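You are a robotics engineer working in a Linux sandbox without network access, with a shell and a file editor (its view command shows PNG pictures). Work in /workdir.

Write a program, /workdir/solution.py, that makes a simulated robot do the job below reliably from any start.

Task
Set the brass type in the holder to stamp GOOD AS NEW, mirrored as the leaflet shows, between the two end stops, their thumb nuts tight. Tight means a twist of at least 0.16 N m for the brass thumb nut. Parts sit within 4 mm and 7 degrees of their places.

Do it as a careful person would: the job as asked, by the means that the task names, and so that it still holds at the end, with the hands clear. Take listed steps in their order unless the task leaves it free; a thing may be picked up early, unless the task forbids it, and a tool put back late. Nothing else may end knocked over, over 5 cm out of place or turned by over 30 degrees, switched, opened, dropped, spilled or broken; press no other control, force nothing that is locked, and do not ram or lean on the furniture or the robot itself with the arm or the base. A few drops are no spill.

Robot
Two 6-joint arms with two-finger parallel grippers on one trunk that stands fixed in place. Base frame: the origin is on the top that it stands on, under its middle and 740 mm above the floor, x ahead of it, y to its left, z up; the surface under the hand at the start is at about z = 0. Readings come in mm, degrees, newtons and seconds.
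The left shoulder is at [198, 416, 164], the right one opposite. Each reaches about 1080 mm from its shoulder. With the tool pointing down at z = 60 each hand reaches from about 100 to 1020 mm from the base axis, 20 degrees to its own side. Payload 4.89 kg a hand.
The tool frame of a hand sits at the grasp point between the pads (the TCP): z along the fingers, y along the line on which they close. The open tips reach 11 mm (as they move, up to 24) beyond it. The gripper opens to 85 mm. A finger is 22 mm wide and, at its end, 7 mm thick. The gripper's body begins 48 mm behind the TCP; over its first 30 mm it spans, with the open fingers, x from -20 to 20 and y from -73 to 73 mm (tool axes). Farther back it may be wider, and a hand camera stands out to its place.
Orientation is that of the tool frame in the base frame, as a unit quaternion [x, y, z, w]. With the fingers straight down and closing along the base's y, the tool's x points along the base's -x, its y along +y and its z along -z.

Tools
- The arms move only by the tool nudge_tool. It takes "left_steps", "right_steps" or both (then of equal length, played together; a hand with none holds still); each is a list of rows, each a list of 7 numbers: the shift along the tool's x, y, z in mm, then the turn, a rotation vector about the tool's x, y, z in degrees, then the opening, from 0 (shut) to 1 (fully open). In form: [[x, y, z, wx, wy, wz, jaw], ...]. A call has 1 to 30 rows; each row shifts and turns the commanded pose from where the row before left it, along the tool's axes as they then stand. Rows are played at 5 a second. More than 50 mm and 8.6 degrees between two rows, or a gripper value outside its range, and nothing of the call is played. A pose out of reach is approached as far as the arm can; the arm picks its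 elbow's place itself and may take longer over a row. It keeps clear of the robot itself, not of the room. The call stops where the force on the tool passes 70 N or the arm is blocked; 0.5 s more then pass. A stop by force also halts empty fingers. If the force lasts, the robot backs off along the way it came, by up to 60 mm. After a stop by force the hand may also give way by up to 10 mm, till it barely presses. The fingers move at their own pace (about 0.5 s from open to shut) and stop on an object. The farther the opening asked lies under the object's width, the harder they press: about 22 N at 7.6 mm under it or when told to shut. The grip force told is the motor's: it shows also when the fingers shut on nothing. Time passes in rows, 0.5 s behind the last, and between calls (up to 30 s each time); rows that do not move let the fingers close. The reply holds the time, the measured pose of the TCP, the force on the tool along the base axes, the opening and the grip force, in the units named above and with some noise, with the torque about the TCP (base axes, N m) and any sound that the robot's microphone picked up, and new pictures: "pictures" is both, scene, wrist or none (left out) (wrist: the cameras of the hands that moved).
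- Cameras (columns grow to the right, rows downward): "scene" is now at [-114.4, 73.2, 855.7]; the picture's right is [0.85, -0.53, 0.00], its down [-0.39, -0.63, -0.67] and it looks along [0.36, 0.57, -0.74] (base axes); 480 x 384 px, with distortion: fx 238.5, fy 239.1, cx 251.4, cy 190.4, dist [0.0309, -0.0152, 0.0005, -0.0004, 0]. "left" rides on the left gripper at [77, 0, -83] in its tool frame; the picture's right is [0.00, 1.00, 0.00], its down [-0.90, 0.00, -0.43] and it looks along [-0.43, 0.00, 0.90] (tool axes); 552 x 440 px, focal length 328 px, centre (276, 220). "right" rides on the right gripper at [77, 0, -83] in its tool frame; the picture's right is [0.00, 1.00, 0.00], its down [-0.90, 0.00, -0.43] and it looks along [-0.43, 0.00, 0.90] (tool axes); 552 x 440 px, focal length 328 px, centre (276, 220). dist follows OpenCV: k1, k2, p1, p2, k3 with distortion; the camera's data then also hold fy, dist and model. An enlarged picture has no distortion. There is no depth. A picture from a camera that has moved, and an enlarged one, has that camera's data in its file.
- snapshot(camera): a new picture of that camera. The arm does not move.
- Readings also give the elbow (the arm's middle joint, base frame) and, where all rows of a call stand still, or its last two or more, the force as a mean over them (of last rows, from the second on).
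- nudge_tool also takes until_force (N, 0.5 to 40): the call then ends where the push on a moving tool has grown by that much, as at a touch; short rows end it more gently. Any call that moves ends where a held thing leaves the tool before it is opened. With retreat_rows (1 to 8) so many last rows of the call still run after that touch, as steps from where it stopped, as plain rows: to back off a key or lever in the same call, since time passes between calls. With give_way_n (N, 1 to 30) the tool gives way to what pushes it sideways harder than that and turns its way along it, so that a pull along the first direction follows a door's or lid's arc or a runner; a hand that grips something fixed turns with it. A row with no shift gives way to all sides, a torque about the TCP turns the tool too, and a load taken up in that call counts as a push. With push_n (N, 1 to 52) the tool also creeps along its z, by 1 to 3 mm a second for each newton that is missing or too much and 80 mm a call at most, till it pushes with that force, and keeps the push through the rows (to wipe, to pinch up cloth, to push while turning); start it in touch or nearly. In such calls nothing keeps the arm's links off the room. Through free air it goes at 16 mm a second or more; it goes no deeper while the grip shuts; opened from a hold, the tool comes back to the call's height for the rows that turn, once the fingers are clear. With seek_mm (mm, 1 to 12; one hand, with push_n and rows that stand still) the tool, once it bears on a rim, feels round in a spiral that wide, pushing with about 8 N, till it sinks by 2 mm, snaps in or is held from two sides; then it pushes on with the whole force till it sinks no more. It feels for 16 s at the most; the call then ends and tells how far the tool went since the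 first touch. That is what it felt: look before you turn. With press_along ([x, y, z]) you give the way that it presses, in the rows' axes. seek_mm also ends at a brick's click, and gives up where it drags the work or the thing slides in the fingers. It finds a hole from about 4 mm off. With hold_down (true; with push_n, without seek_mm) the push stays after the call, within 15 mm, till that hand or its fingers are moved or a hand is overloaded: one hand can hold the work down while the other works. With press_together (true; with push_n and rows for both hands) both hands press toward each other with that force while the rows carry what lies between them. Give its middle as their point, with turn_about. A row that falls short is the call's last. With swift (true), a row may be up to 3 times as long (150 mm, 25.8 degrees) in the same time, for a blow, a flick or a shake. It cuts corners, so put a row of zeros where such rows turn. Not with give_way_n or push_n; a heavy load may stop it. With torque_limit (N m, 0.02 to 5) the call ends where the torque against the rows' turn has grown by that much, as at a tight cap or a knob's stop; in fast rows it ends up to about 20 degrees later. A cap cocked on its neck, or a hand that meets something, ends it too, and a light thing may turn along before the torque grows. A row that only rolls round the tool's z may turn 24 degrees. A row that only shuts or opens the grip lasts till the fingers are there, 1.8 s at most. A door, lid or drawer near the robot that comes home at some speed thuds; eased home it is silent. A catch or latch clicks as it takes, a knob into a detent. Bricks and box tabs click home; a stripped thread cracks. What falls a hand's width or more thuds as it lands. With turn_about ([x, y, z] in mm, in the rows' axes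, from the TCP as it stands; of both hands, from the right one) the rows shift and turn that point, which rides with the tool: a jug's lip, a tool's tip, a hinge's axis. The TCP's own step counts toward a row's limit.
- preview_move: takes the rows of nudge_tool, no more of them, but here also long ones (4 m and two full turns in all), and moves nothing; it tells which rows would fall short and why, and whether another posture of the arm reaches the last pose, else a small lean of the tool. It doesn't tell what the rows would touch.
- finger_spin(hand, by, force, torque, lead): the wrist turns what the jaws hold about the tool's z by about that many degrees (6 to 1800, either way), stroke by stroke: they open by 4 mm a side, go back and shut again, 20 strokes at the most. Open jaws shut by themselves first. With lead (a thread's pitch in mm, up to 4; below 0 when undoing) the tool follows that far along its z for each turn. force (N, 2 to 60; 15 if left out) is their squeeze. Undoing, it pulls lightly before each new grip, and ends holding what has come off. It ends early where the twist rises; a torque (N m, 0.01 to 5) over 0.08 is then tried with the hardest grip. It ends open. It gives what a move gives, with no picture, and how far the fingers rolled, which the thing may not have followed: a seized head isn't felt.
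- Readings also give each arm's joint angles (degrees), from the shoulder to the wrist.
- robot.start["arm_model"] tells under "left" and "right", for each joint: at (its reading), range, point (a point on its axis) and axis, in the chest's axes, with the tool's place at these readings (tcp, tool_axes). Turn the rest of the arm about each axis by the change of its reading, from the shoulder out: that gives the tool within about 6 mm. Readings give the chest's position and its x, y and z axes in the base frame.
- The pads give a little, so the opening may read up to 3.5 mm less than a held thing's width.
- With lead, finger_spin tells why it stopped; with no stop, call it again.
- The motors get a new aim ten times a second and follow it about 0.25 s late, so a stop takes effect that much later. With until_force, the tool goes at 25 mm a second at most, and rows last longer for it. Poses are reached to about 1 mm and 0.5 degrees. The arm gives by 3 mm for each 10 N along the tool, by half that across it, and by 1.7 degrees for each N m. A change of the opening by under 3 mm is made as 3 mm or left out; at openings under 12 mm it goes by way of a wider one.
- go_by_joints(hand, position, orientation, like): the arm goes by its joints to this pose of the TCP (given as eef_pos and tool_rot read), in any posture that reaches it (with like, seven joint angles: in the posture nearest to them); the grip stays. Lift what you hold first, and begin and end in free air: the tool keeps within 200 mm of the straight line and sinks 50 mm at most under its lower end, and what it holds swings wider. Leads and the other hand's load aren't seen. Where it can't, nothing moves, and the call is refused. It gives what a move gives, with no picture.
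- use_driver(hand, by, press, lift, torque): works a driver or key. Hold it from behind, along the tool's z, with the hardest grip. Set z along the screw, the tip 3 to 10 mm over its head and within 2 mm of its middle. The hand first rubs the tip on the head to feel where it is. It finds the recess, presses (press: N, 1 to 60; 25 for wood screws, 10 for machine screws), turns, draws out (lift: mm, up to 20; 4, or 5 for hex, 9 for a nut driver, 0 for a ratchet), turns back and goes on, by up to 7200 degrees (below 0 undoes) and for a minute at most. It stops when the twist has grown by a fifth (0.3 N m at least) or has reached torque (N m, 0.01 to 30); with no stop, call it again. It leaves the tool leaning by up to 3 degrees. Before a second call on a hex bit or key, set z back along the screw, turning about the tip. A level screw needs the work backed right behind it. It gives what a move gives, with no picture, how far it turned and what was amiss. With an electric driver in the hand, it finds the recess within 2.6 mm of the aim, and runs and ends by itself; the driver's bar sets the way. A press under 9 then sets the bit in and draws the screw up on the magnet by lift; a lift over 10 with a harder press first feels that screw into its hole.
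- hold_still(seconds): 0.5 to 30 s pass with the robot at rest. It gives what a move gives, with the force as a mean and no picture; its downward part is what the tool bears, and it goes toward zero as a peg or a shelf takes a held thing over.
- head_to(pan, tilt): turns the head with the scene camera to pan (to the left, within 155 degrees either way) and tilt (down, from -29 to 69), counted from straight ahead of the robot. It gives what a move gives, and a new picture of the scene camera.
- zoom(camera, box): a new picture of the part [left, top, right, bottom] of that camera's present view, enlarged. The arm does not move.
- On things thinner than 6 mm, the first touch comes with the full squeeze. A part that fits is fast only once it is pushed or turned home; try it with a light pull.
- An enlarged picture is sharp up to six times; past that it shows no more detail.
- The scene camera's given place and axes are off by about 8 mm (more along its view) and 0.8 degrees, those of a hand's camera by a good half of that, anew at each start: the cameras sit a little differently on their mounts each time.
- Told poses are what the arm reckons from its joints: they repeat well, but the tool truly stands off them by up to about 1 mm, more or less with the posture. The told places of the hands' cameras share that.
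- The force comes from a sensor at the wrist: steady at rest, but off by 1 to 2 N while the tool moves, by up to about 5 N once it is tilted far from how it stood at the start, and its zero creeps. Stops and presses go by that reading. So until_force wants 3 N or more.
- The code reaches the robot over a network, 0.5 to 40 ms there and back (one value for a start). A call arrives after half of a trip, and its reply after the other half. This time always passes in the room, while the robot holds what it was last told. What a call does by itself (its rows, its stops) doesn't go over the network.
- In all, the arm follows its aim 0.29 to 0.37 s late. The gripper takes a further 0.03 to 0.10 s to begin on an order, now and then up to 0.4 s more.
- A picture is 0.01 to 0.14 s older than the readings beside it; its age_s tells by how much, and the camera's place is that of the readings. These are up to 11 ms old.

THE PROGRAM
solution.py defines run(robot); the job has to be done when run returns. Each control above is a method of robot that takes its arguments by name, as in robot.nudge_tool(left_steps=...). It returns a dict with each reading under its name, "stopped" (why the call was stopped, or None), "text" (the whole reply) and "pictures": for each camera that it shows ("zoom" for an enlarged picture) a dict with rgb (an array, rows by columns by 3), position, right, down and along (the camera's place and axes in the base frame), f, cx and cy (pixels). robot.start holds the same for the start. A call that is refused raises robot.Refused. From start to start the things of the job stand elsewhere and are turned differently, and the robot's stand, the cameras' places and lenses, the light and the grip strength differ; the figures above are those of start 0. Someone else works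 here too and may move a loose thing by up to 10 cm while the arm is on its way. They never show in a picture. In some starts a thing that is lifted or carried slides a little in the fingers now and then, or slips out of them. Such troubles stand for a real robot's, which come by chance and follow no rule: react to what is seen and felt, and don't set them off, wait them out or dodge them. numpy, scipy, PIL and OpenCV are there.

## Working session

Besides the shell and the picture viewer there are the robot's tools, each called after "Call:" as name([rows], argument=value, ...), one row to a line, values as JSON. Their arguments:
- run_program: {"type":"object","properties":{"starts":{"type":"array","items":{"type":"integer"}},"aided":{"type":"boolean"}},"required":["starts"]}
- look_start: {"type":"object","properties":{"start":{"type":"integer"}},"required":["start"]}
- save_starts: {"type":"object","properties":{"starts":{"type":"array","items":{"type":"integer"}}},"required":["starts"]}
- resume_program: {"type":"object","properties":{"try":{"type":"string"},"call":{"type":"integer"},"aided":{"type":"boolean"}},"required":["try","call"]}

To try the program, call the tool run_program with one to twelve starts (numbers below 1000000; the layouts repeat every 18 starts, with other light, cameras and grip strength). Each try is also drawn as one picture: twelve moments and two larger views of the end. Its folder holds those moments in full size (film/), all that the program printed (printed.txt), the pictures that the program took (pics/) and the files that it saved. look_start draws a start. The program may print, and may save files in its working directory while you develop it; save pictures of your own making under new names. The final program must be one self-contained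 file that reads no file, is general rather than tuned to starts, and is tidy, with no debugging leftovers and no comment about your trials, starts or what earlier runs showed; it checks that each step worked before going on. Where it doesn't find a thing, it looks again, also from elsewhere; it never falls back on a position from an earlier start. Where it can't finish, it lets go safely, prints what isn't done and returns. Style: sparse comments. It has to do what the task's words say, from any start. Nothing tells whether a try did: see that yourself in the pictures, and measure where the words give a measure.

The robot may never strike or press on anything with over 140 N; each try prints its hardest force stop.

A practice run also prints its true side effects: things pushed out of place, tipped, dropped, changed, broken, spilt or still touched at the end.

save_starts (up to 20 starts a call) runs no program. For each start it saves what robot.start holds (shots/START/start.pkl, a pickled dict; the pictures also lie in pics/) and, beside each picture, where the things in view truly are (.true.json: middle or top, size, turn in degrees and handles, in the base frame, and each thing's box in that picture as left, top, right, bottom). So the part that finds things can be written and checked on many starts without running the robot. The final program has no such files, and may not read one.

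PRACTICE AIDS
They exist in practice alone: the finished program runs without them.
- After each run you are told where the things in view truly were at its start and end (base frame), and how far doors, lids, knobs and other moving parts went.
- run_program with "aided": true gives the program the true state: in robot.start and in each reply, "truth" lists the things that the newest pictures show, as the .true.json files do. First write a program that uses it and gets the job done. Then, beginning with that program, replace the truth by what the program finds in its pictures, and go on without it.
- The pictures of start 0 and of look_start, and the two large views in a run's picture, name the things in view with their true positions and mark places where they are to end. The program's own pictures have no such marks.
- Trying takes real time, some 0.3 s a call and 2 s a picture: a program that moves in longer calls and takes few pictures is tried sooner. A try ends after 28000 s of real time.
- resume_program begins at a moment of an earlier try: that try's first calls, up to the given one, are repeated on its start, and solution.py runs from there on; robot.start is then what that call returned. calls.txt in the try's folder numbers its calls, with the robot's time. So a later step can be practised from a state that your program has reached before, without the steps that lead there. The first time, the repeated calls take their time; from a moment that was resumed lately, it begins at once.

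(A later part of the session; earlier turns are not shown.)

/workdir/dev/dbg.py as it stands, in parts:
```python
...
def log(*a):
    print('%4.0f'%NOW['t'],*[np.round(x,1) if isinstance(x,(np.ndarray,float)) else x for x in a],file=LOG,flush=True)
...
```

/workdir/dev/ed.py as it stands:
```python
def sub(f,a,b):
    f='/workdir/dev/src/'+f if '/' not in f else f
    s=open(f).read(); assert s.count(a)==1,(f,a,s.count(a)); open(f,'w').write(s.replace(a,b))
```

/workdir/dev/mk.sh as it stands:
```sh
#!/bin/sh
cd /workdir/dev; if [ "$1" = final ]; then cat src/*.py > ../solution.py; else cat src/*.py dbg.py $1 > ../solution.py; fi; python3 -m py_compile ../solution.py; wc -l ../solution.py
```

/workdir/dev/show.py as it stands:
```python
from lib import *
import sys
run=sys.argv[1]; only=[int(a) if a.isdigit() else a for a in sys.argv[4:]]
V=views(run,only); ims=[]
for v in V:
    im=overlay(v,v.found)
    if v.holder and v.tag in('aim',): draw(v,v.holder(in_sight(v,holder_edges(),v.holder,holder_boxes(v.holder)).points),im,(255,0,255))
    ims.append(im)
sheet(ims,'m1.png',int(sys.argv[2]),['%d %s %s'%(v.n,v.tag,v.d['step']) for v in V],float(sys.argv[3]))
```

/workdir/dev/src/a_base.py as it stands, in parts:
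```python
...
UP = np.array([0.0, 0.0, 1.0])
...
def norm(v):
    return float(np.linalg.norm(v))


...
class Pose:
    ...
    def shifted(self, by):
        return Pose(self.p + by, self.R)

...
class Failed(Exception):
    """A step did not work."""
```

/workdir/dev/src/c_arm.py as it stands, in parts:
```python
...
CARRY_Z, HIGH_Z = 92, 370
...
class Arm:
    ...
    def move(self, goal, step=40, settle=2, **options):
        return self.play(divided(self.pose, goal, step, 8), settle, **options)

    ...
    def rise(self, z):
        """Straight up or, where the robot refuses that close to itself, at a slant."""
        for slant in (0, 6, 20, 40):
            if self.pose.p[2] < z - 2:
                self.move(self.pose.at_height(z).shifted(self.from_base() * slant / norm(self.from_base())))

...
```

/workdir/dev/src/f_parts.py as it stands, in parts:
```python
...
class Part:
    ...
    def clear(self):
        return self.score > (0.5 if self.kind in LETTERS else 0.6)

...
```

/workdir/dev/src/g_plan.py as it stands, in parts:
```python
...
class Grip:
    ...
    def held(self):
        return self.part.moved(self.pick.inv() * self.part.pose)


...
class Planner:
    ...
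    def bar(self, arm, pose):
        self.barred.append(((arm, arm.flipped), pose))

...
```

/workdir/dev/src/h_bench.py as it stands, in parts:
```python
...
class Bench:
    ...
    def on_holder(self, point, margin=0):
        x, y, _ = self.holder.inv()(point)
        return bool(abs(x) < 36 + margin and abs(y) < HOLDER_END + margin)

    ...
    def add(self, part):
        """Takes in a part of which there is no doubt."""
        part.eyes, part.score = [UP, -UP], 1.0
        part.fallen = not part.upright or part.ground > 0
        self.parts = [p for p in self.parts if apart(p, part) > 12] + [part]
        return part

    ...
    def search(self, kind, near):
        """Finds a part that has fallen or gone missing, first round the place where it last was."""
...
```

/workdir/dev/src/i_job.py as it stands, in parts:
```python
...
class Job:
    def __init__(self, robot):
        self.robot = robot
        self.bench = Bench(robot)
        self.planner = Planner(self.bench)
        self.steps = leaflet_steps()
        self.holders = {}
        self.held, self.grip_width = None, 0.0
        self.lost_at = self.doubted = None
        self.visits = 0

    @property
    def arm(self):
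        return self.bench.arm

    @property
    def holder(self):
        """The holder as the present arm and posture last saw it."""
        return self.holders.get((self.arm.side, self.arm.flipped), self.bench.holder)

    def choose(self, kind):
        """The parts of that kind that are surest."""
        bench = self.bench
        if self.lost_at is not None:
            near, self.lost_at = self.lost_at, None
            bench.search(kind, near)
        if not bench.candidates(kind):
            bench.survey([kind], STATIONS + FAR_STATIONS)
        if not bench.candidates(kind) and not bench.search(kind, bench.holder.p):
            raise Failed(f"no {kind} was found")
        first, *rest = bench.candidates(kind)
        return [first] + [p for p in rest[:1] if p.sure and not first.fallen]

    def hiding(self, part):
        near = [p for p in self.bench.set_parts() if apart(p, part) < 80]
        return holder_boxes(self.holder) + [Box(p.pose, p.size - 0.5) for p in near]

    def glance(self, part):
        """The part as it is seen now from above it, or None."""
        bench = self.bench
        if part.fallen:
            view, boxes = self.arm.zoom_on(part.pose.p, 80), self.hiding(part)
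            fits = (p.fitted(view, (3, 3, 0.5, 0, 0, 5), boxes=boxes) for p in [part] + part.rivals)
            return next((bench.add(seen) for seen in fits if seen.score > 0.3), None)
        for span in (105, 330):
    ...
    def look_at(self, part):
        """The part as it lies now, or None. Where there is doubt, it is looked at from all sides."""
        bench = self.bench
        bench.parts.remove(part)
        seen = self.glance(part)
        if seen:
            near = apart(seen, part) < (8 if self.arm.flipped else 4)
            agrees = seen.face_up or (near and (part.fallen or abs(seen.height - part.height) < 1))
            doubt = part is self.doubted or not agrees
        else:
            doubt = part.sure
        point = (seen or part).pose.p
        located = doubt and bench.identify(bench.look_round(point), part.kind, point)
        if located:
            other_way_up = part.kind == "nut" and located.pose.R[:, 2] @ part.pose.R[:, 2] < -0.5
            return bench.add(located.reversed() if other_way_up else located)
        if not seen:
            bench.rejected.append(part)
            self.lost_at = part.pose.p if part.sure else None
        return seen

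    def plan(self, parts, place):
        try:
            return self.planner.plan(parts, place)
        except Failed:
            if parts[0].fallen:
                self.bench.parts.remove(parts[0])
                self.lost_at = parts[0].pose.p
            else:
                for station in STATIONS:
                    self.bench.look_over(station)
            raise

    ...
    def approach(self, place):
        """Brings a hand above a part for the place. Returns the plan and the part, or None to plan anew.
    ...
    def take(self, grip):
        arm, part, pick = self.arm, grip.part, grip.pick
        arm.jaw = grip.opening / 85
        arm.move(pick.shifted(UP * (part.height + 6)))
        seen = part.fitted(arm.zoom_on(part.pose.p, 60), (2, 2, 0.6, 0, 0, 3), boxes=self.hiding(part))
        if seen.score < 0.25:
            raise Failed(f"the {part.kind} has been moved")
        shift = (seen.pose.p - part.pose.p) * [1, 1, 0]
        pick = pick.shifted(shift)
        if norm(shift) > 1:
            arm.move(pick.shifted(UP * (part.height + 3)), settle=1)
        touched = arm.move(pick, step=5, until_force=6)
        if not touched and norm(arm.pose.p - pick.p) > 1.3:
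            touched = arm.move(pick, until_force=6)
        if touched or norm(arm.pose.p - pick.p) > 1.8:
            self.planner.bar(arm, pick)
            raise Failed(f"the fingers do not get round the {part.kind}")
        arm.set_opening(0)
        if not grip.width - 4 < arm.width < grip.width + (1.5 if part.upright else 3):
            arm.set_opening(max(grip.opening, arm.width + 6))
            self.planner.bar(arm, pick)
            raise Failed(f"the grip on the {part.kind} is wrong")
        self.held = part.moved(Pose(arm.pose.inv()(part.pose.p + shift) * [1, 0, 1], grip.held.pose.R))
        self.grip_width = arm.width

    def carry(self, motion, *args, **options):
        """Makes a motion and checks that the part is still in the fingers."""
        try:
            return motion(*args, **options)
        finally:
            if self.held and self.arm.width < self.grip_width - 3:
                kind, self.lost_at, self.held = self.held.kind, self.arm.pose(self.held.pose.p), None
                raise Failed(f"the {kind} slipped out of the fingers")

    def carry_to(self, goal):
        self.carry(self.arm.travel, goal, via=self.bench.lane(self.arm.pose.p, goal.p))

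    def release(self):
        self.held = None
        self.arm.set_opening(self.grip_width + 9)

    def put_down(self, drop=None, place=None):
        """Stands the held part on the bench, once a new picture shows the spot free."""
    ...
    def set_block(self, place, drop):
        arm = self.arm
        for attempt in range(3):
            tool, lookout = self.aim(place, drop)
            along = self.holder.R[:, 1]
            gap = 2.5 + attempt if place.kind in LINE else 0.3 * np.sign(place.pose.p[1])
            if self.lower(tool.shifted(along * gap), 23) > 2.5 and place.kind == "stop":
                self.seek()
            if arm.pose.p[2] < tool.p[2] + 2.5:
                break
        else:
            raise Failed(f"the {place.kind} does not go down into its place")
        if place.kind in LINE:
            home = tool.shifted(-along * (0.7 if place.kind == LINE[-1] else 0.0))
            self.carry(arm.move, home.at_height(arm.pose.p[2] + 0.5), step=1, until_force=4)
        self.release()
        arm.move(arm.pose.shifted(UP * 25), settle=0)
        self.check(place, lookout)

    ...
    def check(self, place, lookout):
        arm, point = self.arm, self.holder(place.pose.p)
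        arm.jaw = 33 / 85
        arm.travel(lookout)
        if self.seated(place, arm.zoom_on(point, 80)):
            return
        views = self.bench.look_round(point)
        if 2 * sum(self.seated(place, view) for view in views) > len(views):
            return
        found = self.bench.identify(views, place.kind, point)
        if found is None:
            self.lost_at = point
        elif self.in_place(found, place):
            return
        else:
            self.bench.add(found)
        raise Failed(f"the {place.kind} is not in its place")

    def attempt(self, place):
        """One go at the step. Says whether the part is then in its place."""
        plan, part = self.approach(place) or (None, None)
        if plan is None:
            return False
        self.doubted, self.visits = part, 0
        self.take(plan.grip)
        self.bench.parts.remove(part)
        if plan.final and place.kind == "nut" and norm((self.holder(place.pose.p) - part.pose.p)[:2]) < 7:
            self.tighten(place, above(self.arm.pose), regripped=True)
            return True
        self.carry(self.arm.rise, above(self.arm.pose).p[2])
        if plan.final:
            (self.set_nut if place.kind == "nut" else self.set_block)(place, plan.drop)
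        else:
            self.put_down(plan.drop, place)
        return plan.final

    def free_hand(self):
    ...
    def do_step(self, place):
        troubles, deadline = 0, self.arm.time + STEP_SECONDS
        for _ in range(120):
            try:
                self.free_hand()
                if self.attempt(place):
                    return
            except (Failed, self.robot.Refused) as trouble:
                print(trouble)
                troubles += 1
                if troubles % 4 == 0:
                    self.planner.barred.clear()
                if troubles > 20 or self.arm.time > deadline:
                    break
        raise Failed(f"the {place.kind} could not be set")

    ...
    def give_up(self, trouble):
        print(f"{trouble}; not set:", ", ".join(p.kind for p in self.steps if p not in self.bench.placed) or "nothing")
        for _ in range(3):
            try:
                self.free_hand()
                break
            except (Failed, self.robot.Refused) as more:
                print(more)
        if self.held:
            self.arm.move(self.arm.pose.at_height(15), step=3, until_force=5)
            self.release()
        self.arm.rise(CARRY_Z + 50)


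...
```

Call:
run_program(starts=[151,152,153,154,155,156])

```text
start 151: the program ran to its end; ended at 1594 s after 1296 calls; force stops 0; side effects: none; picture: runs/041_start151/film.png
truly, at the start (base frame, mm): letter g type middle [280.0, 382.0, 20.0], turned -87.0 degrees; letter o type middle [156.0, -157.0, 20.0], turned -91.0 degrees; letter o type middle [331.0, 439.0, 20.0], turned -87.0 degrees; letter d type middle [223.0, -86.0, 20.0], turned -36.0 degrees; letter s type middle [272.0, -149.0, 20.0], turned 0.0 degrees; blank type space middle [405.0, 69.0, 10.0], turned 170.0 degrees; letter e type middle [210.0, -157.0, 20.0], turned -91.0 degrees; black end stop middle [431.0, 4.0, 6.0], turned -113.0 degrees; black end stop middle [382.0, 273.0, 6.0], turned 76.0 degrees; brass thumb nut middle [418.0, 143.0, 6.0], turned 155.0 degrees; brass thumb nut middle [412.0, 208.0, 6.0], turned -65.0 degrees; leaflet middle [568.0, 138.0, 133.0], turned -92.0 degrees; letter l type middle [319.0, -105.0, 20.0], turned -91.0 degrees; dark heel lift middle [369.0, -244.0, 5.0], turned -80.0 degrees; black rubber heel tip middle [459.0, -329.0, 5.0], turned -90.0 degrees; pale heel lift middle [369.0, -329.0, 5.0], turned -88.0 degrees
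truly, at the end (base frame, mm): letter g type middle [309.0, 64.0, 34.0], turned -90.0 degrees; letter o type middle [309.0, 84.0, 34.0], turned -90.0 degrees; letter o type middle [309.0, 104.0, 34.0], turned 90.0 degrees; letter d type middle [309.0, 123.0, 34.0], turned -90.0 degrees; blank type space middle [308.0, 143.0, 35.0], turned -90.0 degrees; letter a type middle [223.0, 433.0, 20.0], turned -87.0 degrees; letter s type middle [272.0, -149.0, 20.0], turned 0.0 degrees; blank type space middle [415.0, 174.0, 10.0], turned 89.0 degrees; letter n type middle [226.0, 379.0, 20.0], turned -87.0 degrees; letter e type middle [210.0, -157.0, 20.0], turned -91.0 degrees; letter w type middle [277.0, 436.0, 20.0], turned -87.0 degrees; black end stop middle [309.0, 30.0, 27.0], turned -90.0 degrees; black end stop middle [382.0, 273.0, 6.0], turned 76.0 degrees; brass thumb nut middle [309.0, 17.0, 38.0], turned -124.0 degrees; brass thumb nut middle [311.0, 160.0, 33.0], turned -90.0 degrees; leaflet middle [583.0, 146.0, 133.0], turned -92.0 degrees

start 152: the program ran to its end; ended at 1905 s after 1221 calls; force stops 0; side effects: none; picture: runs/041_start152/film.png
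truly, at the start (base frame, mm): letter g type middle [315.0, 336.0, 20.0], turned -93.0 degrees; letter o type middle [235.0, -172.0, 20.0], turned -100.0 degrees; letter o type middle [372.0, 387.0, 20.0], turned -93.0 degrees; letter d type middle [297.0, -129.0, 20.0], turned -100.0 degrees; blank type space middle [119.0, 250.0, 10.0], turned -124.0 degrees; letter a type middle [264.0, 393.0, 20.0], turned -93.0 degrees; letter s type middle [341.0, -191.0, 20.0], turned -100.0 degrees; blank type space middle [330.0, 98.0, 10.0], turned -71.0 degrees; letter n type middle [261.0, 339.0, 20.0], turned -93.0 degrees; letter e type middle [288.0, -182.0, 20.0], turned -100.0 degrees; letter w type middle [305.0, 403.0, 20.0], turned 138.0 degrees; black end stop middle [427.0, -1.0, 6.0], turned -112.0 degrees; black end stop middle [419.0, 176.0, 6.0], turned 100.0 degrees; brass thumb nut middle [356.0, 180.0, 6.0], turned -10.0 degrees; brass thumb nut middle [406.0, 120.0, 6.0], turned -77.0 degrees; leaflet middle [585.0, 139.0, 133.0], turned -90.0 degrees
truly, at the end (base frame, mm): letter g type middle [259.0, 15.0, 34.0], turned -90.0 degrees; letter o type middle [259.0, 34.0, 34.0], turned -90.0 degrees; letter o type middle [259.0, 54.0, 34.0], turned 90.0 degrees; letter d type middle [259.0, 73.0, 34.0], turned -90.0 degrees; blank type space middle [259.0, 88.0, 32.0], turned -90.0 degrees; letter a type middle [259.0, 103.0, 34.0], turned -90.0 degrees; letter s type middle [259.0, 118.0, 34.0], turned -90.0 degrees; blank type space middle [259.0, 131.0, 32.0], turned 90.0 degrees; letter n type middle [259.0, 145.0, 34.0], turned -90.0 degrees; letter e type middle [259.0, 161.0, 34.0], turned -90.0 degrees; letter w type middle [259.0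, 180.0, 34.0], turned -90.0 degrees; black end stop middle [259.0, -20.0, 28.0], turned -90.0 degrees; black end stop middle [259.0, 220.0, 28.0], turned 90.0 degrees; brass thumb nut middle [259.0, 233.0, 38.0], turned -124.0 degrees; brass thumb nut middle [259.0, -33.0, 38.0], turned -30.0 degrees; letter m type middle [244.0, -119.0, 20.0], turned -100.0 degrees

start 153: the program ran to its end; ended at 2050 s after 1378 calls; force stops 0; side effects: none; picture: runs/041_start153/film.png
truly, at the start (base frame, mm): letter g type middle [259.0, 420.0, 20.0], turned -81.0 degrees; letter o type middle [254.0, -122.0, 20.0], turned 5.0 degrees; letter o type middle [304.0, 482.0, 20.0], turned -81.0 degrees; letter d type middle [313.0, -87.0, 20.0], turned -90.0 degrees; blank type space middle [236.0, 311.0, 10.0], turned 1.0 degrees; letter s type middle [367.0, -141.0, 20.0], turned -90.0 degrees; blank type space middle [373.0, 156.0, 10.0], turned -31.0 degrees; letter n type middle [205.0, 412.0, 20.0], turned -81.0 degrees; letter e type middle [313.0, -141.0, 20.0], turned -90.0 degrees; letter w type middle [242.0, 455.0, 20.0], turned 113.0 degrees; black end stop middle [452.0, 75.0, 6.0], turned -76.0 degrees; black end stop middle [434.0, 251.0, 6.0], turned 77.0 degrees; brass thumb nut middle [396.0, 70.0, 6.0], turned -66.0 degrees; brass thumb nut middle [436.0, 160.0, 6.0], turned -118.0 degrees; leaflet middle [597.0, 131.0, 133.0], turned -89.0 degrees; letter l type middle [421.0, -86.0, 20.0], turned -90.0 degrees
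truly, at the end (base frame, mm): letter g type middle [309.0, 64.0, 34.0], turned -90.0 degrees; letter o type middle [309.0, 104.0, 34.0], turned 90.0 degrees; letter o type middle [309.0, 84.0, 34.0], turned 90.0 degrees; letter d type middle [309.0, 123.0, 34.0], turned -90.0 degrees; blank type space middle [309.0, 181.0, 32.0], turned 90.0 degrees; letter a type middle [309.0, 153.0, 34.0], turned -90.0 degrees; letter s type middle [309.0, 168.0, 34.0], turned -90.0 degrees; blank type space middle [309.0, 138.0, 32.0], turned -90.0 degrees; letter n type middle [309.0, 195.0, 34.0], turned -90.0 degrees; letter e type middle [309.0, 211.0, 34.0], turned -90.0 degrees; letter w type middle [309.0, 230.0, 34.0], turned -90.0 degrees; black end stop middle [309.0, 271.0, 27.0], turned 90.0 degrees; black end stop middle [309.0, 29.0, 27.0], turned -90.0 degrees; brass thumb nut middle [309.0, 283.0, 38.0], turned -149.0 degrees; brass thumb nut middle [309.0, 17.0, 38.0], turned 122.0 degrees; letter l type middle [423.0, -80.0, 20.0], turned -88.0 degrees

start 154: the program ran to its end; ended at 1679 s after 1100 calls; force stops 0; side effects: none; picture: runs/041_start154/film.png
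truly, at the start (base frame, mm): letter g type middle [250.0, 355.0, 20.0], turned -79.0 degrees; letter o type middle [234.0, -186.0, 20.0], turned -165.0 degrees; letter o type middle [273.0, 427.0, 20.0], turned -149.0 degrees; letter d type middle [294.0, -133.0, 20.0], turned -91.0 degrees; blank type space middle [317.0, 180.0, 6.0], turned 24.0 degrees; letter a type middle [186.0, 397.0, 20.0], turned -79.0 degrees; letter s type middle [344.0, -212.0, 20.0], turned -39.0 degrees; blank type space middle [433.0, -231.0, 18.0], turned -128.0 degrees; letter n type middle [197.0, 345.0, 20.0], turned -79.0 degrees; letter e type middle [307.0, -193.0, 20.0], turned -96.0 degrees; letter w type middle [239.0, 408.0, 20.0], turned -79.0 degrees; black end stop middle [452.0, 82.0, 6.0], turned -82.0 degrees; black end stop middle [350.0, 251.0, 6.0], turned 105.0 degrees; brass thumb nut middle [363.0, 185.0, 6.0], turned -108.0 degrees; brass thumb nut middle [337.0, 54.0, 6.0], turned 30.0 degrees; leaflet middle [578.0, 52.0, 133.0], turned -90.0 degrees
truly, at the end (base frame, mm): letter g type middle [259.0, 15.0, 34.0], turned -90.0 degrees; letter o type middle [259.0, 34.0, 34.0], turned -90.0 degrees; letter o type middle [259.0, 54.0, 34.0], turned -90.0 degrees; letter d type middle [259.0, 73.0, 34.0], turned -90.0 degrees; blank type space middle [259.0, 88.0, 32.0], turned -90.0 degrees; letter a type middle [259.0, 103.0, 34.0], turned -90.0 degrees; letter s type middle [259.0, 118.0, 34.0], turned -90.0 degrees; blank type space middle [259.0, 131.0, 32.0], turned 90.0 degrees; letter n type middle [259.0, 146.0, 34.0], turned -90.0 degrees; letter e type middle [259.0, 161.0, 34.0], turned -90.0 degrees; letter w type middle [259.0, 181.0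, 34.0], turned -90.0 degrees; black end stop middle [259.0, -20.0, 27.0], turned -90.0 degrees; black end stop middle [259.0, 220.0, 28.0], turned 90.0 degrees; brass thumb nut middle [259.0, 233.0, 38.0], turned -119.0 degrees; brass thumb nut middle [259.0, -33.0, 38.0], turned 86.0 degrees; letter m type middle [259.0, -134.0, 20.0], turned -96.0 degrees

start 155: the program ran to its end; ended at 1502 s after 949 calls; force stops 0; side effects: none; picture: runs/041_start155/film.png
truly, at the start (base frame, mm): letter g type middle [245.0, 353.0, 20.0], turned -89.0 degrees; letter o type middle [254.0, -189.0, 20.0], turned -95.0 degrees; letter o type middle [298.0, 408.0, 20.0], turned -89.0 degrees; letter d type middle [316.0, -153.0, 20.0], turned -42.0 degrees; blank type space middle [414.0, 110.0, 10.0], turned 29.0 degrees; letter s type middle [362.0, -197.0, 20.0], turned -95.0 degrees; blank type space middle [432.0, 25.0, 10.0], turned -69.0 degrees; letter e type middle [308.0, -193.0, 20.0], turned -95.0 degrees; black end stop middle [397.0, 10.0, 6.0], turned 87.0 degrees; black end stop middle [364.0, 222.0, 6.0], turned 97.0 degrees; brass thumb nut middle [335.0, 58.0, 6.0], turned -111.0 degrees; brass thumb nut middle [342.0, 161.0, 6.0], turned -70.0 degrees; letter l type middle [420.0, -148.0, 20.0], turned -95.0 degrees; leaflet middle [583.0, 100.0, 133.0], turned -90.0 degrees; type board middle [337.0, -168.0, 6.0], turned -95.0 degrees; black rubber heel tip middle [409.0, -379.0, 5.0], turned -90.0 degrees
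truly, at the end (base frame, mm): letter g type middle [259.0, 14.0, 34.0], turned -90.0 degrees; letter o type middle [259.0, 34.0, 34.0], turned -90.0 degrees; letter o type middle [259.0, 54.0, 34.0], turned -90.0 degrees; letter d type middle [259.0, 73.0, 34.0], turned -90.0 degrees; blank type space middle [259.0, 88.0, 32.0], turned 90.0 degrees; letter a type middle [259.0, 103.0, 34.0], turned -90.0 degrees; letter s type middle [259.0, 119.0, 34.0], turned -90.0 degrees; blank type space middle [259.0, 132.0, 32.0], turned -90.0 degrees; letter n type middle [259.0, 146.0, 34.0], turned -90.0 degrees; letter e type middle [259.0, 162.0, 34.0], turned -90.0 degrees; letter w type middle [259.0, 181.0, 34.0], turned -90.0 degrees; black end stop middle [259.0, 220.0, 28.0], turned 90.0 degrees; black end stop middle [259.0, -21.0, 28.0], turned -90.0 degrees; brass thumb nut middle [259.0, 233.0, 38.0], turned 128.0 degrees; brass thumb nut middle [259.0, -33.0, 38.0], turned 3.0 degrees; letter m type middle [258.0, -135.0, 20.0], turned -95.0 degrees

start 156: the program ran to its end; ended at 1313 s after 850 calls; force stops 0; side effects: none; picture: runs/041_start156/film.png
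truly, at the start (base frame, mm): letter g type middle [298.0, 370.0, 20.0], turned -82.0 degrees; letter o type middle [249.0, -176.0, 20.0], turned -83.0 degrees; letter o type middle [344.0, 431.0, 20.0], turned -82.0 degrees; letter d type middle [296.0, -116.0, 20.0], turned -83.0 degrees; blank type space middle [282.0, 292.0, 10.0], turned 155.0 degrees; letter a type middle [221.0, 411.0, 20.0], turned 88.0 degrees; letter s type middle [356.0, -164.0, 20.0], turned -83.0 degrees; blank type space middle [337.0, -252.0, 10.0], turned 143.0 degrees; letter n type middle [244.0, 363.0, 20.0], turned -82.0 degrees; letter e type middle [286.0, -156.0, 20.0], turned -178.0 degrees; letter w type middle [291.0, 423.0, 20.0], turned -82.0 degrees; black end stop middle [420.0, 4.0, 6.0], turned 1.0 degrees; black end stop middle [395.0, 219.0, 6.0], turned -177.0 degrees; brass thumb nut middle [423.0, 103.0, 6.0], turned -83.0 degrees; brass thumb nut middle [389.0, 150.0, 6.0], turned 100.0 degrees; leaflet middle [590.0, 92.0, 133.0], turned -95.0 degrees
truly, at the end (base frame, mm): letter g type middle [309.0, 14.0, 34.0], turned -90.0 degrees; letter o type middle [309.0, 54.0, 34.0], turned 90.0 degrees; letter o type middle [309.0, 34.0, 34.0], turned 90.0 degrees; letter d type middle [309.0, 73.0, 34.0], turned -90.0 degrees; blank type space middle [309.0, 132.0, 32.0], turned -90.0 degrees; letter a type middle [309.0, 103.0, 34.0], turned -89.0 degrees; letter s type middle [309.0, 119.0, 34.0], turned -90.0 degrees; blank type space middle [309.0, 88.0, 32.0], turned 90.0 degrees; letter n type middle [309.0, 147.0, 34.0], turned -90.0 degrees; letter e type middle [309.0, 162.0, 34.0], turned -90.0 degrees; letter w type middle [309.0, 182.0,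 34.0], turned -90.0 degrees; black end stop middle [309.0, -20.0, 27.0], turned -90.0 degrees; black end stop middle [309.0, 220.0, 27.0], turned 90.0 degrees; brass thumb nut middle [309.0, -33.0, 38.0], turned -30.0 degrees; brass thumb nut middle [309.0, 233.0, 38.0], turned 59.0 degrees; letter l type middle [403.0, -104.0, 20.0], turned -83.0 degrees
```

```bash
cd /workdir/dev; for d in ../runs/041_start*; do echo "== $d"; grep -E "PRINT|FORCED|Error|search|end real|sim time" $d/log.txt | cut -c1-130; done
```

```text
== ../runs/041_start151
 109 FORCED nut flip
 120 FORCED DROP [251.7 132.3  96.4]
 124 PRINT the nut slipped out of the fingers
 135 search nut [230.  119.9  74.3] -> nut(419.2,142.9,5.5|78 h11 s1.00)
 462 FORCED DROP [393.1 104.2  92.1]
 466 PRINT the space slipped out of the fingers
 476 search space [382.6 111.   64.4] -> space(393.6,94.8,9.5|-256 h19 s1.00)
 510 PRINT the space does not go down into its place
 539 FORCED DROP [308.3 149.   83. ]
 542 PRINT the space slipped out of the fingers
 616 search space [308.6 141.3  56.4] -> space(389.5,151.3,10.3|-0 h19 s1.00)
 650 PRINT the space does not go down into its place
 690 PRINT the space does not go down into its place
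 725 FORCED DROP [308.4 148.9  89.6]
 728 PRINT the space slipped out of the fingers
 772 search space [307.7 143.7  62.7] -> space(263.3,77.6,11.1|-77 h21 s1.00)
 890 FORCED DROP [309.7 146.1  92.3]
 893 PRINT the space slipped out of the fingers
 938 search space [310.1 138.2  65.1] -> space(458.8,122.5,6.8|-256 h12 s1.00)
1000 PRINT the space does not go down into its place
1039 PRINT the space does not go down into its place
1078 PRINT the space does not go down into its place
1116 PRINT the space does not go down into its place
1154 PRINT the space does not go down into its place
1192 PRINT the space does not go down into its place
1230 PRINT the space does not go down into its place
1269 PRINT the space does not go down into its place
1306 PRINT the space does not go down into its place
1328 FORCED DROP [309.7 146.1  92.3]
1331 PRINT the space slipped out of the fingers
1372 search space [310.3 139.   65.5] -> space(362.9,135.5,10.2|-1 h19 s1.00)
1466 PRINT the space does not go down into its place
1504 PRINT the space does not go down into its place
1542 PRINT the space does not go down into its place
1580 PRINT the space does not go down into its place
1580 PRINT the space could not be set; not set: space, A, S, space, N, E, W, stop, nut
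1594 end real 1806.7 260
== ../runs/041_start152
 109 FORCED nut flip
 120 PRINT the nut slipped out of the fingers
 133 search nut [355.8 180.7  71.5] -> nut(405.2,118.7,5.7|-36 h11 s1.00)
 412 PRINT the O slipped out of the fingers
 440 search O [349.5 217.3  67.6] -> O(395.6,235.5,11.2|12 h23 s1.00)
 551 FORCED DROP [326.1  83.2  92.1]
 557 PRINT the O slipped out of the fingers
 732 search O [327.5  76.5  67.1] -> O(320.8,33.5,11.2|-165 h23 s1.00)
 872 FORCED DROP [322.4 -38.9  92.1]
 875 PRINT the D slipped out of the fingers
 905 search D [321.9   2.6  66.4] -> D(335.9,-1.2,8.6|-269 h18 s1.00)
 935 FORCED DROP [334.9  -6.5  92.8]
 938 PRINT the D slipped out of the fingers
 966 search D [341.8   1.3  68.1] -> D(351.8,0.8,8.8|-190 h18 s1.00)
1001 FORCED DROP [340.3  25.4  93.7]
1006 PRINT the D slipped out of the fingers
1064 search D [340.2  46.   74.5] -> D(378.0,112.1,8.5|-152 h18 s1.00)
1328 FORCED DROP [280.9 167.4  92.3]
1333 PRINT the E slipped out of the fingers
1348 search E [259.7 162.4  67.8] -> E(322.8,133.6,11.5|-1 h23 s1.00)
1473 PRINT the nut slipped out of the fingers
1485 search nut [284.  261.5  72.3] -> nut(328.3,246.1,5.6|-168 h11 s1.00)
1513 PRINT the nut does not take the thread this way up
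1651 PRINT the nut slipped out of the fingers
1689 search nut [340.7  49.8  73.8] -> nut(457.0,63.8,12.0|-256 h23 s1.00)
1905 end real 2122.7 312
== ../runs/041_start153
  93 PRINT the stop slipped out of the fingers
 106 search stop [309.6 -12.   61.8] -> stop(369.0,-38.9,4.9|-90 h11 s1.00)
 139 FORCED nut flip
 253 PRINT the nut does not take the thread this way up
 254 FORCED DROP [366.3  92.3  94.8]
 257 PRINT the nut slipped out of the fingers
 269 search nut [395.6 129.2  74.9] -> nut(395.0,70.5,5.8|-12 h11 s1.00)
 313 PRINT the nut slipped out of the fingers
 342 search nut [344.1  45.3  72.2] -> nut(358.0,45.4,5.3|-258 h11 s1.00)
 378 PRINT the nut does not take the thread this way up
 495 FORCED DROP [415.3 222.1  94.6]
 499 PRINT the nut slipped out of the fingers
 528 search nut [415.2 215.3  76.2] -> nut(409.2,214.0,11.0|-113 h23 s1.00)
 587 PRINT the nut does not take the thread this way up
 708 FORCED DROP [419.4 118.3  94.1]
 713 PRINT the nut slipped out of the fingers
 740 search nut [422.2 117.3  76.3] -> nut(426.0,124.0,11.0|36 h23 s1.00)
 784 FORCED DROP [390.3 112.   92.7]
 787 PRINT the nut slipped out of the fingers
 799 search nut [377.3  68.4  71.5] -> nut(402.7,158.2,5.8|-234 h11 s1.00)
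 828 PRINT the nut does not take the thread this way up
1570 FORCED DROP [380.9 200.2  92. ]
1573 PRINT the N slipped out of the fingers
1583 search N [369.2 198.8  67.5] -> N(372.4,308.8,11.4|-83 h23 s1.00)
1625 PRINT the E slipped out of the fingers
1636 search E [ 313.3 -141.1   67. ] -> E(305.3,-134.4,19.7|9 h23 s1.00)
1731 PRINT the fingers do not get round the stop
1777 PRINT the fingers do not get round the stop
2050 end real 2133.3 295
== ../runs/041_start154
 112 FORCED nut flip
 410 PRINT the G slipped out of the fingers
 422 search G [198.7 150.9  66.5] -> G(92.7,224.1,11.3|80 h23 s1.00)
 494 FORCED DROP [321.7 211.5  92.1]
 498 PRINT the O slipped out of the fingers
 511 search O [319.8 164.8  66.7] -> O(312.5,276.4,11.5|-229 h23 s1.00)
 564 PRINT the D slipped out of the fingers
 572 search D [325.7 -26.2  64. ] -> D(324.2,-46.8,11.9|65 h23 s1.00)
 625 search D [324.2 -46.8  11.9] -> D(413.0,-3.2,11.6|67 h23 s1.00)
 639 FORCED DROP [330.   69.5  92.2]
 642 PRINT the D slipped out of the fingers
 684 search D [312.7  74.1  67.2] -> D(362.4,35.9,9.1|-268 h18 s1.00)
 732 PRINT the D slipped out of the fingers
 774 search D [339.4  99.5  68.6] -> D(377.3,91.9,11.0|-105 h21 s1.00)
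 923 FORCED DROP [330.4 193.1  95.7]
 928 PRINT the A slipped out of the fingers
 940 search A [332.3 173.8  69.3] -> A(384.6,161.8,11.4|-88 h23 s1.00)
 961 FORCED DROP [289.8 107.3  92.2]
1040 PRINT the space slipped out of the fingers
1068 search space [ 433.3 -230.7   65.5] -> space(436.9,-233.4,20.0|-39 h24 s1.00)
1245 FORCED DROP [351.  203.2  92.7]
1248 PRINT the nut slipped out of the fingers
1260 search nut [341.3 222.6  71.2] -> nut(362.3,181.9,5.6|-54 h11 s1.00)
1288 PRINT the nut does not take the thread this way up
1419 PRINT the nut slipped out of the fingers
1459 search nut [339.7  50.4  74.4] -> nut(400.8,52.8,11.6|-91 h24 s1.00)
1679 end real 1844.0 269
== ../runs/041_start155
 114 FORCED nut flip
 565 FORCED DROP [202.7 421.1  92. ]
 568 PRINT the A slipped out of the fingers
 592 search A [202.8 420.9  64.7] -> A(204.4,421.3,19.5|-25 h23 s1.00)
 757 FORCED DROP [321.2  66.6  92.2]
 761 PRINT the E slipped out of the fingers
 773 search E [322.2 104.   67.8] -> E(326.4,19.7,11.5|4 h23 s1.00)
 788 FORCED DROP [259.3 167.6  92.3]
 792 PRINT the E slipped out of the fingers
 836 search E [259.1 162.9  67.5] -> E(290.2,162.1,20.4|1 h23 s1.00)
 869 FORCED DROP [341.2 150.6  92. ]
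 873 PRINT the E slipped out of the fingers
 913 search E [338.  150.9  22.7] -> E(352.0,126.3,7.9|-182 h15 s1.00)
 958 FORCED DROP [259.1 170.5  82.7]
 960 PRINT the E slipped out of the fingers
1005 search E [258.6 164.8  57.8] -> E(258.4,164.6,34.3|-0 h23 s1.00)
1049 FORCED DROP [244.  407.7  92. ]
1051 PRINT the W slipped out of the fingers
1076 search W [243.7 406.6  66.7] -> W(245.2,406.5,19.6|0 h23 s1.00)
1167 PRINT the nut does not take the thread this way up
1502 end real 1603.2 211
== ../runs/041_start156
 108 FORCED nut flip
 115 PRINT the nut has been moved
 447 FORCED DROP [248.1 -34.9  92.2]
 450 PRINT the O slipped out of the fingers
 481 search O [248.    9.3  67.4] -> O(267.1,-86.7,18.0|-36 h20 s1.00)
 584 FORCED DROP [248.1  51.3  92.2]
 589 PRINT the D slipped out of the fingers
 600 search D [310.6  74.9  66.3] -> D(249.6,5.3,11.7|-2 h23 s1.00)
 643 FORCED DROP [372.1 -43.8  92.3]
 647 PRINT the space slipped out of the fingers
 658 search space [373.5  -7.9  65.1] -> space(370.0,-103.5,17.4|34 h19 s1.00)
 784 FORCED DROP [265.4 281.3  92. ]
 787 PRINT the space slipped out of the fingers
 797 search space [246.9 278.6  64.8] -> space(274.0,289.5,9.1|71 h19 s1.00)
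 841 FORCED DROP [291.2 151.7  92.3]
 844 PRINT the N slipped out of the fingers
 860 search N [310.2 147.1  67.6] -> N(251.7,162.5,11.5|1 h23 s1.00)
 901 FORCED DROP [ 291.4 -155.6   92. ]
 904 PRINT the E slipped out of the fingers
 913 search E [ 285.8 -156.    67.8] -> E(286.7,-155.3,19.5|-89 h23 s1.00)
1028 PRINT the nut does not take the thread this way up
1098 PRINT the nut slipped out of the fingers
1111 search nut [390.5 100.8  70.4] -> nut(421.9,127.1,6.2|54 h11 s1.00)
1313 end real 1460.8 204
```

```bash
cd /workdir/dev; cp -r src src_bak_041; python3 - <<'E'
from ed import sub
f='i_job.py'
sub(f,'''        self.lost_at = self.doubted = None
''','''        self.lost, self.doubted = [], None
''')
sub(f,'''    def choose(self, kind):
        """The parts of that kind that are surest."""
        bench = self.bench
        if self.lost_at is not None:
            near, self.lost_at = self.lost_at, None
            bench.search(kind, near)
''','''    @property
    def to_do(self):
        return [place for place in self.steps if place not in self.bench.placed]

    def missing(self):
        """The kinds of which fewer parts are known than are still needed."""
        needed = [place.kind for place in self.to_do]
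        known = [p.kind for p in self.bench.parts if p.sure] + ([self.held.kind] if self.held else [])
        return sorted({kind for kind in needed if known.count(kind) < needed.count(kind)})

    def find_lost(self):
        """One part of a pair can be taken for the other, so the count is checked."""
        while self.lost:
            kind, near = self.lost.pop()
            if self.bench.search(kind, near) and kind in self.missing():
                self.bench.search(kind, near)

    def in_the_way(self, place):
        """The place of a part of another kind that has fallen into the channel, or None."""
        kinds = {p.kind for p in self.bench.parts if p.fallen and self.bench.on_holder(p.pose.p, -14)} - {place.kind}
        return next((other for other in self.to_do if other.kind in kinds), None)

    def choose(self, kind):
        """The parts of that kind that are surest."""
        bench = self.bench
''')
sub(f,'''            self.lost_at = part.pose.p if part.sure else None
''','''            self.lost = [(part.kind, part.pose.p)] if part.sure else []
''')
sub(f,'''                self.lost_at = parts[0].pose.p
''','''                self.lost = [(place.kind, parts[0].pose.p)]
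''')
sub(f,'''                kind, self.lost_at, self.held = self.held.kind, self.arm.pose(self.held.pose.p), None
                raise Failed(f"the {kind} slipped out of the fingers")
''','''                part, self.held = self.held, None
                self.lost.append((part.kind, self.arm.pose(part.pose.p)))
                raise Failed(f"the {part.kind} slipped out of the fingers")
''')
sub(f,'''        else:
            raise Failed(f"the {place.kind} does not go down into its place")
''','''        else:
            self.lost = [(kind, self.holder(place.pose.p)) for kind in self.missing()]
            raise Failed(f"the {place.kind} does not go down into its place")
''')
sub(f,'''            self.lost_at = point
''','''            self.lost = [(place.kind, point)]
''')
sub(f,'''        """One go at the step. Says whether the part is then in its place."""
        plan, part = self.approach(place) or (None, None)
        if plan is None:
            return False
''','''        """One go at the step, or at what is in its way. Says whether the step is then done."""
        self.find_lost()
        other = self.in_the_way(place)
        plan, part = self.approach(other or place) or (None, None)
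        if plan is None:
            return False
''')
sub(f,'''        if plan.final and place.kind == "nut" and norm((self.holder(place.pose.p) - part.pose.p)[:2]) < 7:
''','''        final = plan.final and not other
        if final and place.kind == "nut" and norm((self.holder(place.pose.p) - part.pose.p)[:2]) < 7:
''')
sub(f,'''        if plan.final:
            (self.set_nut if place.kind == "nut" else self.set_block)(place, plan.drop)
        else:
            self.put_down(plan.drop, place)
        return plan.final
''','''        if final:
            (self.set_nut if place.kind == "nut" else self.set_block)(place, plan.drop)
        else:
            self.put_down(None if plan.final else plan.drop, other or place)
        return final
''')
sub(f,'''", ".join(p.kind for p in self.steps if p not in self.bench.placed) or "nothing")''','''", ".join(place.kind for place in self.to_do) or "nothing")''')
E
grep -n lost_at src/*; sed -n '/== step 13stop/,/== step 14nut/p' ../runs/041_start153/log.txt | cut -c1-170 | grep -v survey; grep -n "nudge\|zoom" ../runs/041_start151/calls.txt | awk '$2>=118 && $2<=140' | head -30
```

```text
1724 == step 13stop
1724 plan right  (370.8,-39.3,30.1|180,0.0) 33.0 -> (310.1,270.4,52.1|90,0.0) 
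1727 look v269 stop(370.8,-39.3,5.1|-90 h11 s0.82) -> stop(370.8,-39.3,4.4|-90 h11 s0.90)
1727 plan right  (370.8,-39.3,30.1|180,0.0) 33.0 -> (310.1,270.4,52.1|90,0.0) 
1731 bar right (370.6,-39.4,30.1|180,0.0)
1731 FAILED take the fingers do not get round the stop
1731 PRINT the fingers do not get round the stop
1732 plan right  (370.8,-39.3,30.1|0,0.0) 33.0 -> (310.1,270.4,52.1|270,0.0) 
1768 locate v272-275 [369.4 -39.2   4.5] stop(370.2,-39.4,6.2|-90 h11 s0.57) tilt 1
1768 look v275 stop(370.8,-39.3,4.4|-90 h11 s0.90) -> stop(370.2,-39.4,6.2|-90 h11 s1.00)
1768 plan right  (370.2,-39.4,30.1|0,0.0) 33.0 -> (310.1,270.4,52.1|270,0.0) 
1768 plan right  (370.2,-39.4,30.1|0,0.0) 33.0 -> (310.1,270.4,52.1|270,0.0) 
1773 look v276 stop(370.2,-39.4,6.2|-90 h11 s1.00) -> stop(369.5,-39.6,4.7|-90 h11 s0.87)
1773 plan right  (369.5,-39.6,30.1|0,0.0) 33.0 -> (310.1,270.4,52.1|270,0.0) 
1777 bar right (369.3,-39.0,30.1|0,0.0)
1777 FAILED take the fingers do not get round the stop
1777 PRINT the fingers do not get round the stop
1778 plan left  (369.5,-39.6,30.1|180,0.0) 33.0 -> (310.1,270.4,52.1|90,0.0) 
1788 parked right
1817 locate v279-282 [369.6 -39.    4.3] stop(369.5,-38.6,5.2|-90 h11 s0.61) tilt 1
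1817 look v282 stop(369.5,-39.6,4.7|-90 h11 s0.87) -> stop(369.5,-38.6,5.2|-90 h11 s1.00)
1817 plan left  (369.5,-38.6,30.1|180,0.0) 33.0 -> (310.1,270.4,52.1|90,0.0) 
1817 plan left  (369.5,-38.6,30.1|180,0.0) 33.0 -> (310.1,270.4,52.1|90,0.0) 
1830 look v283 stop(369.5,-38.6,5.2|-90 h11 s1.00) -> stop(369.5,-38.7,4.6|-90 h11 s0.95)
1830 plan left  (369.5,-38.7,30.1|180,0.0) 33.0 -> (310.1,270.4,52.1|90,0.0) 
1836 took v284 20.9 [ 0.6  0.  26.1] s0.89 [ 0.2 -0.2 -0.8]
1841 held [-0.1 -0.1 26.3] s0.76 [-0.1  0.1  0.1 -0.  -0.  -0.3]
1841 holder v285 [307.9 150.2   0. ] -0.1 share 0.99 [-0.4 -0.5 -0.5  0. ]
1848 lower 0.8 [ 0.1 -0.3  0.8] [ 0.1 -0.3  1. ]
1850 released (308.3,269.3,54.6|90,2.6)
1853 check v286 True stop(307.7,271.5,28.6|-180 h11 s0.54) [-0.5  1.   1.1 -0.   0.   0.4]
1853 == step 14nut
117:117 118.5 s nudge_tool
118:118 120.1 s nudge_tool
121:121 123.6 s nudge_tool
122:122 125.6 s nudge_tool
124:124 130.1 s nudge_tool
125:125 130.1 s zoom
126:126 130.2 s zoom
127:127 130.2 s zoom
128:128 130.3 s zoom
130:130 134.8 s nudge_tool
131:131 134.8 s zoom
132:132 134.9 s zoom
133:133 134.9 s zoom
134:134 135.0 s zoom
```

```bash
cd /workdir/dev; python3 show.py 041_start153 3 0.8 269 270 284
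```

```text
(no output)
```

View /workdir/dev/m1.png

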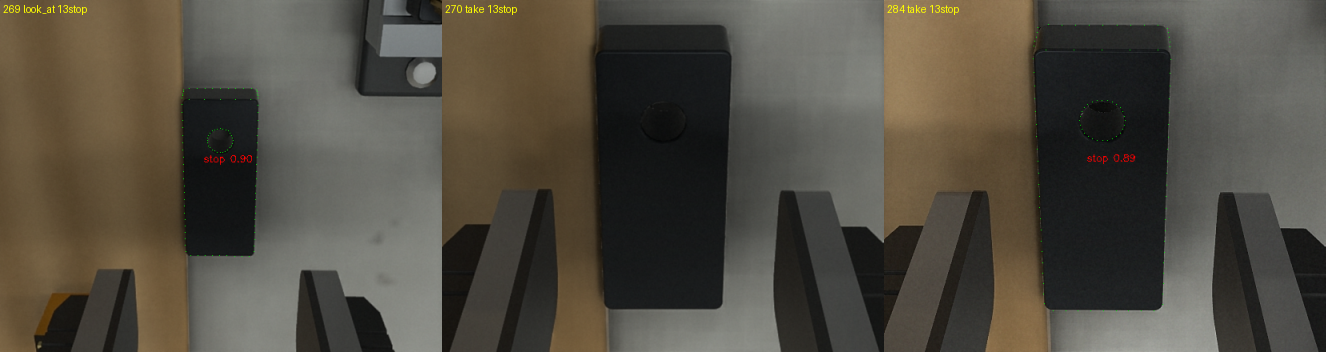

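```bash
cd /workdir/dev; python3 - <<'E'
from ed import sub
f='i_job.py'
sub(f,'''        if touched or norm(arm.pose.p - pick.p) > 1.8:
            self.planner.bar(arm, pick)
            raise Failed(f"the fingers do not get round the {part.kind}")
''','''        short = arm.pose.p - pick.p
        if norm(short[:2]) > 1.8 or abs(short[2]) > (3 if touched else 1.8):
            self.planner.bar(arm, pick)
            raise Failed(f"the fingers do not get round the {part.kind}")
        if touched:
            arm.move(arm.pose.shifted(UP * 0.8))
''')
sub(f,'''        except Failed:
            if parts[0].fallen:
''','''        except Failed:
            self.planner.barred.clear()
            if parts[0].fallen:
''')
sub(f,'if troubles % 4 == 0:','if troubles % 10 == 0:')
E
cat > x11.py <<'E'

# drops the first carried part of the chosen kind into the channel further along, then forgets where it went
DONE=set()
_aim=Job.aim
def aim2(self,place,drop):
    k=self.steps.index(place); y=round(self.bench.holder.p[1]+self.bench.holder.p[0])
    pickd=[1,3,6][int(abs(self.robot.start['right_eef_pos'][1])*7)%3]
    if k==pickd and k not in DONE:
        DONE.add(k); a=self.arm; ahead={1:55,3:45,6:40}[k]+(95 if k==1 else 0)
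        self.carry_to(drop.shifted(self.holder.R[:,1]*ahead+UP*(34 if k!=1 else 30)))
        a.move(a.pose.shifted(-UP*(24 if k!=1 else 26))); log('FORCED into channel',place.kind,a.pose.p)
        self.release(); a.rise(CARRY_Z); raise Failed('forced stray')
    return _aim(self,place,drop)
Job.aim=aim2
E
./mk.sh x11.py
```

```text
2242 ../solution.py
```

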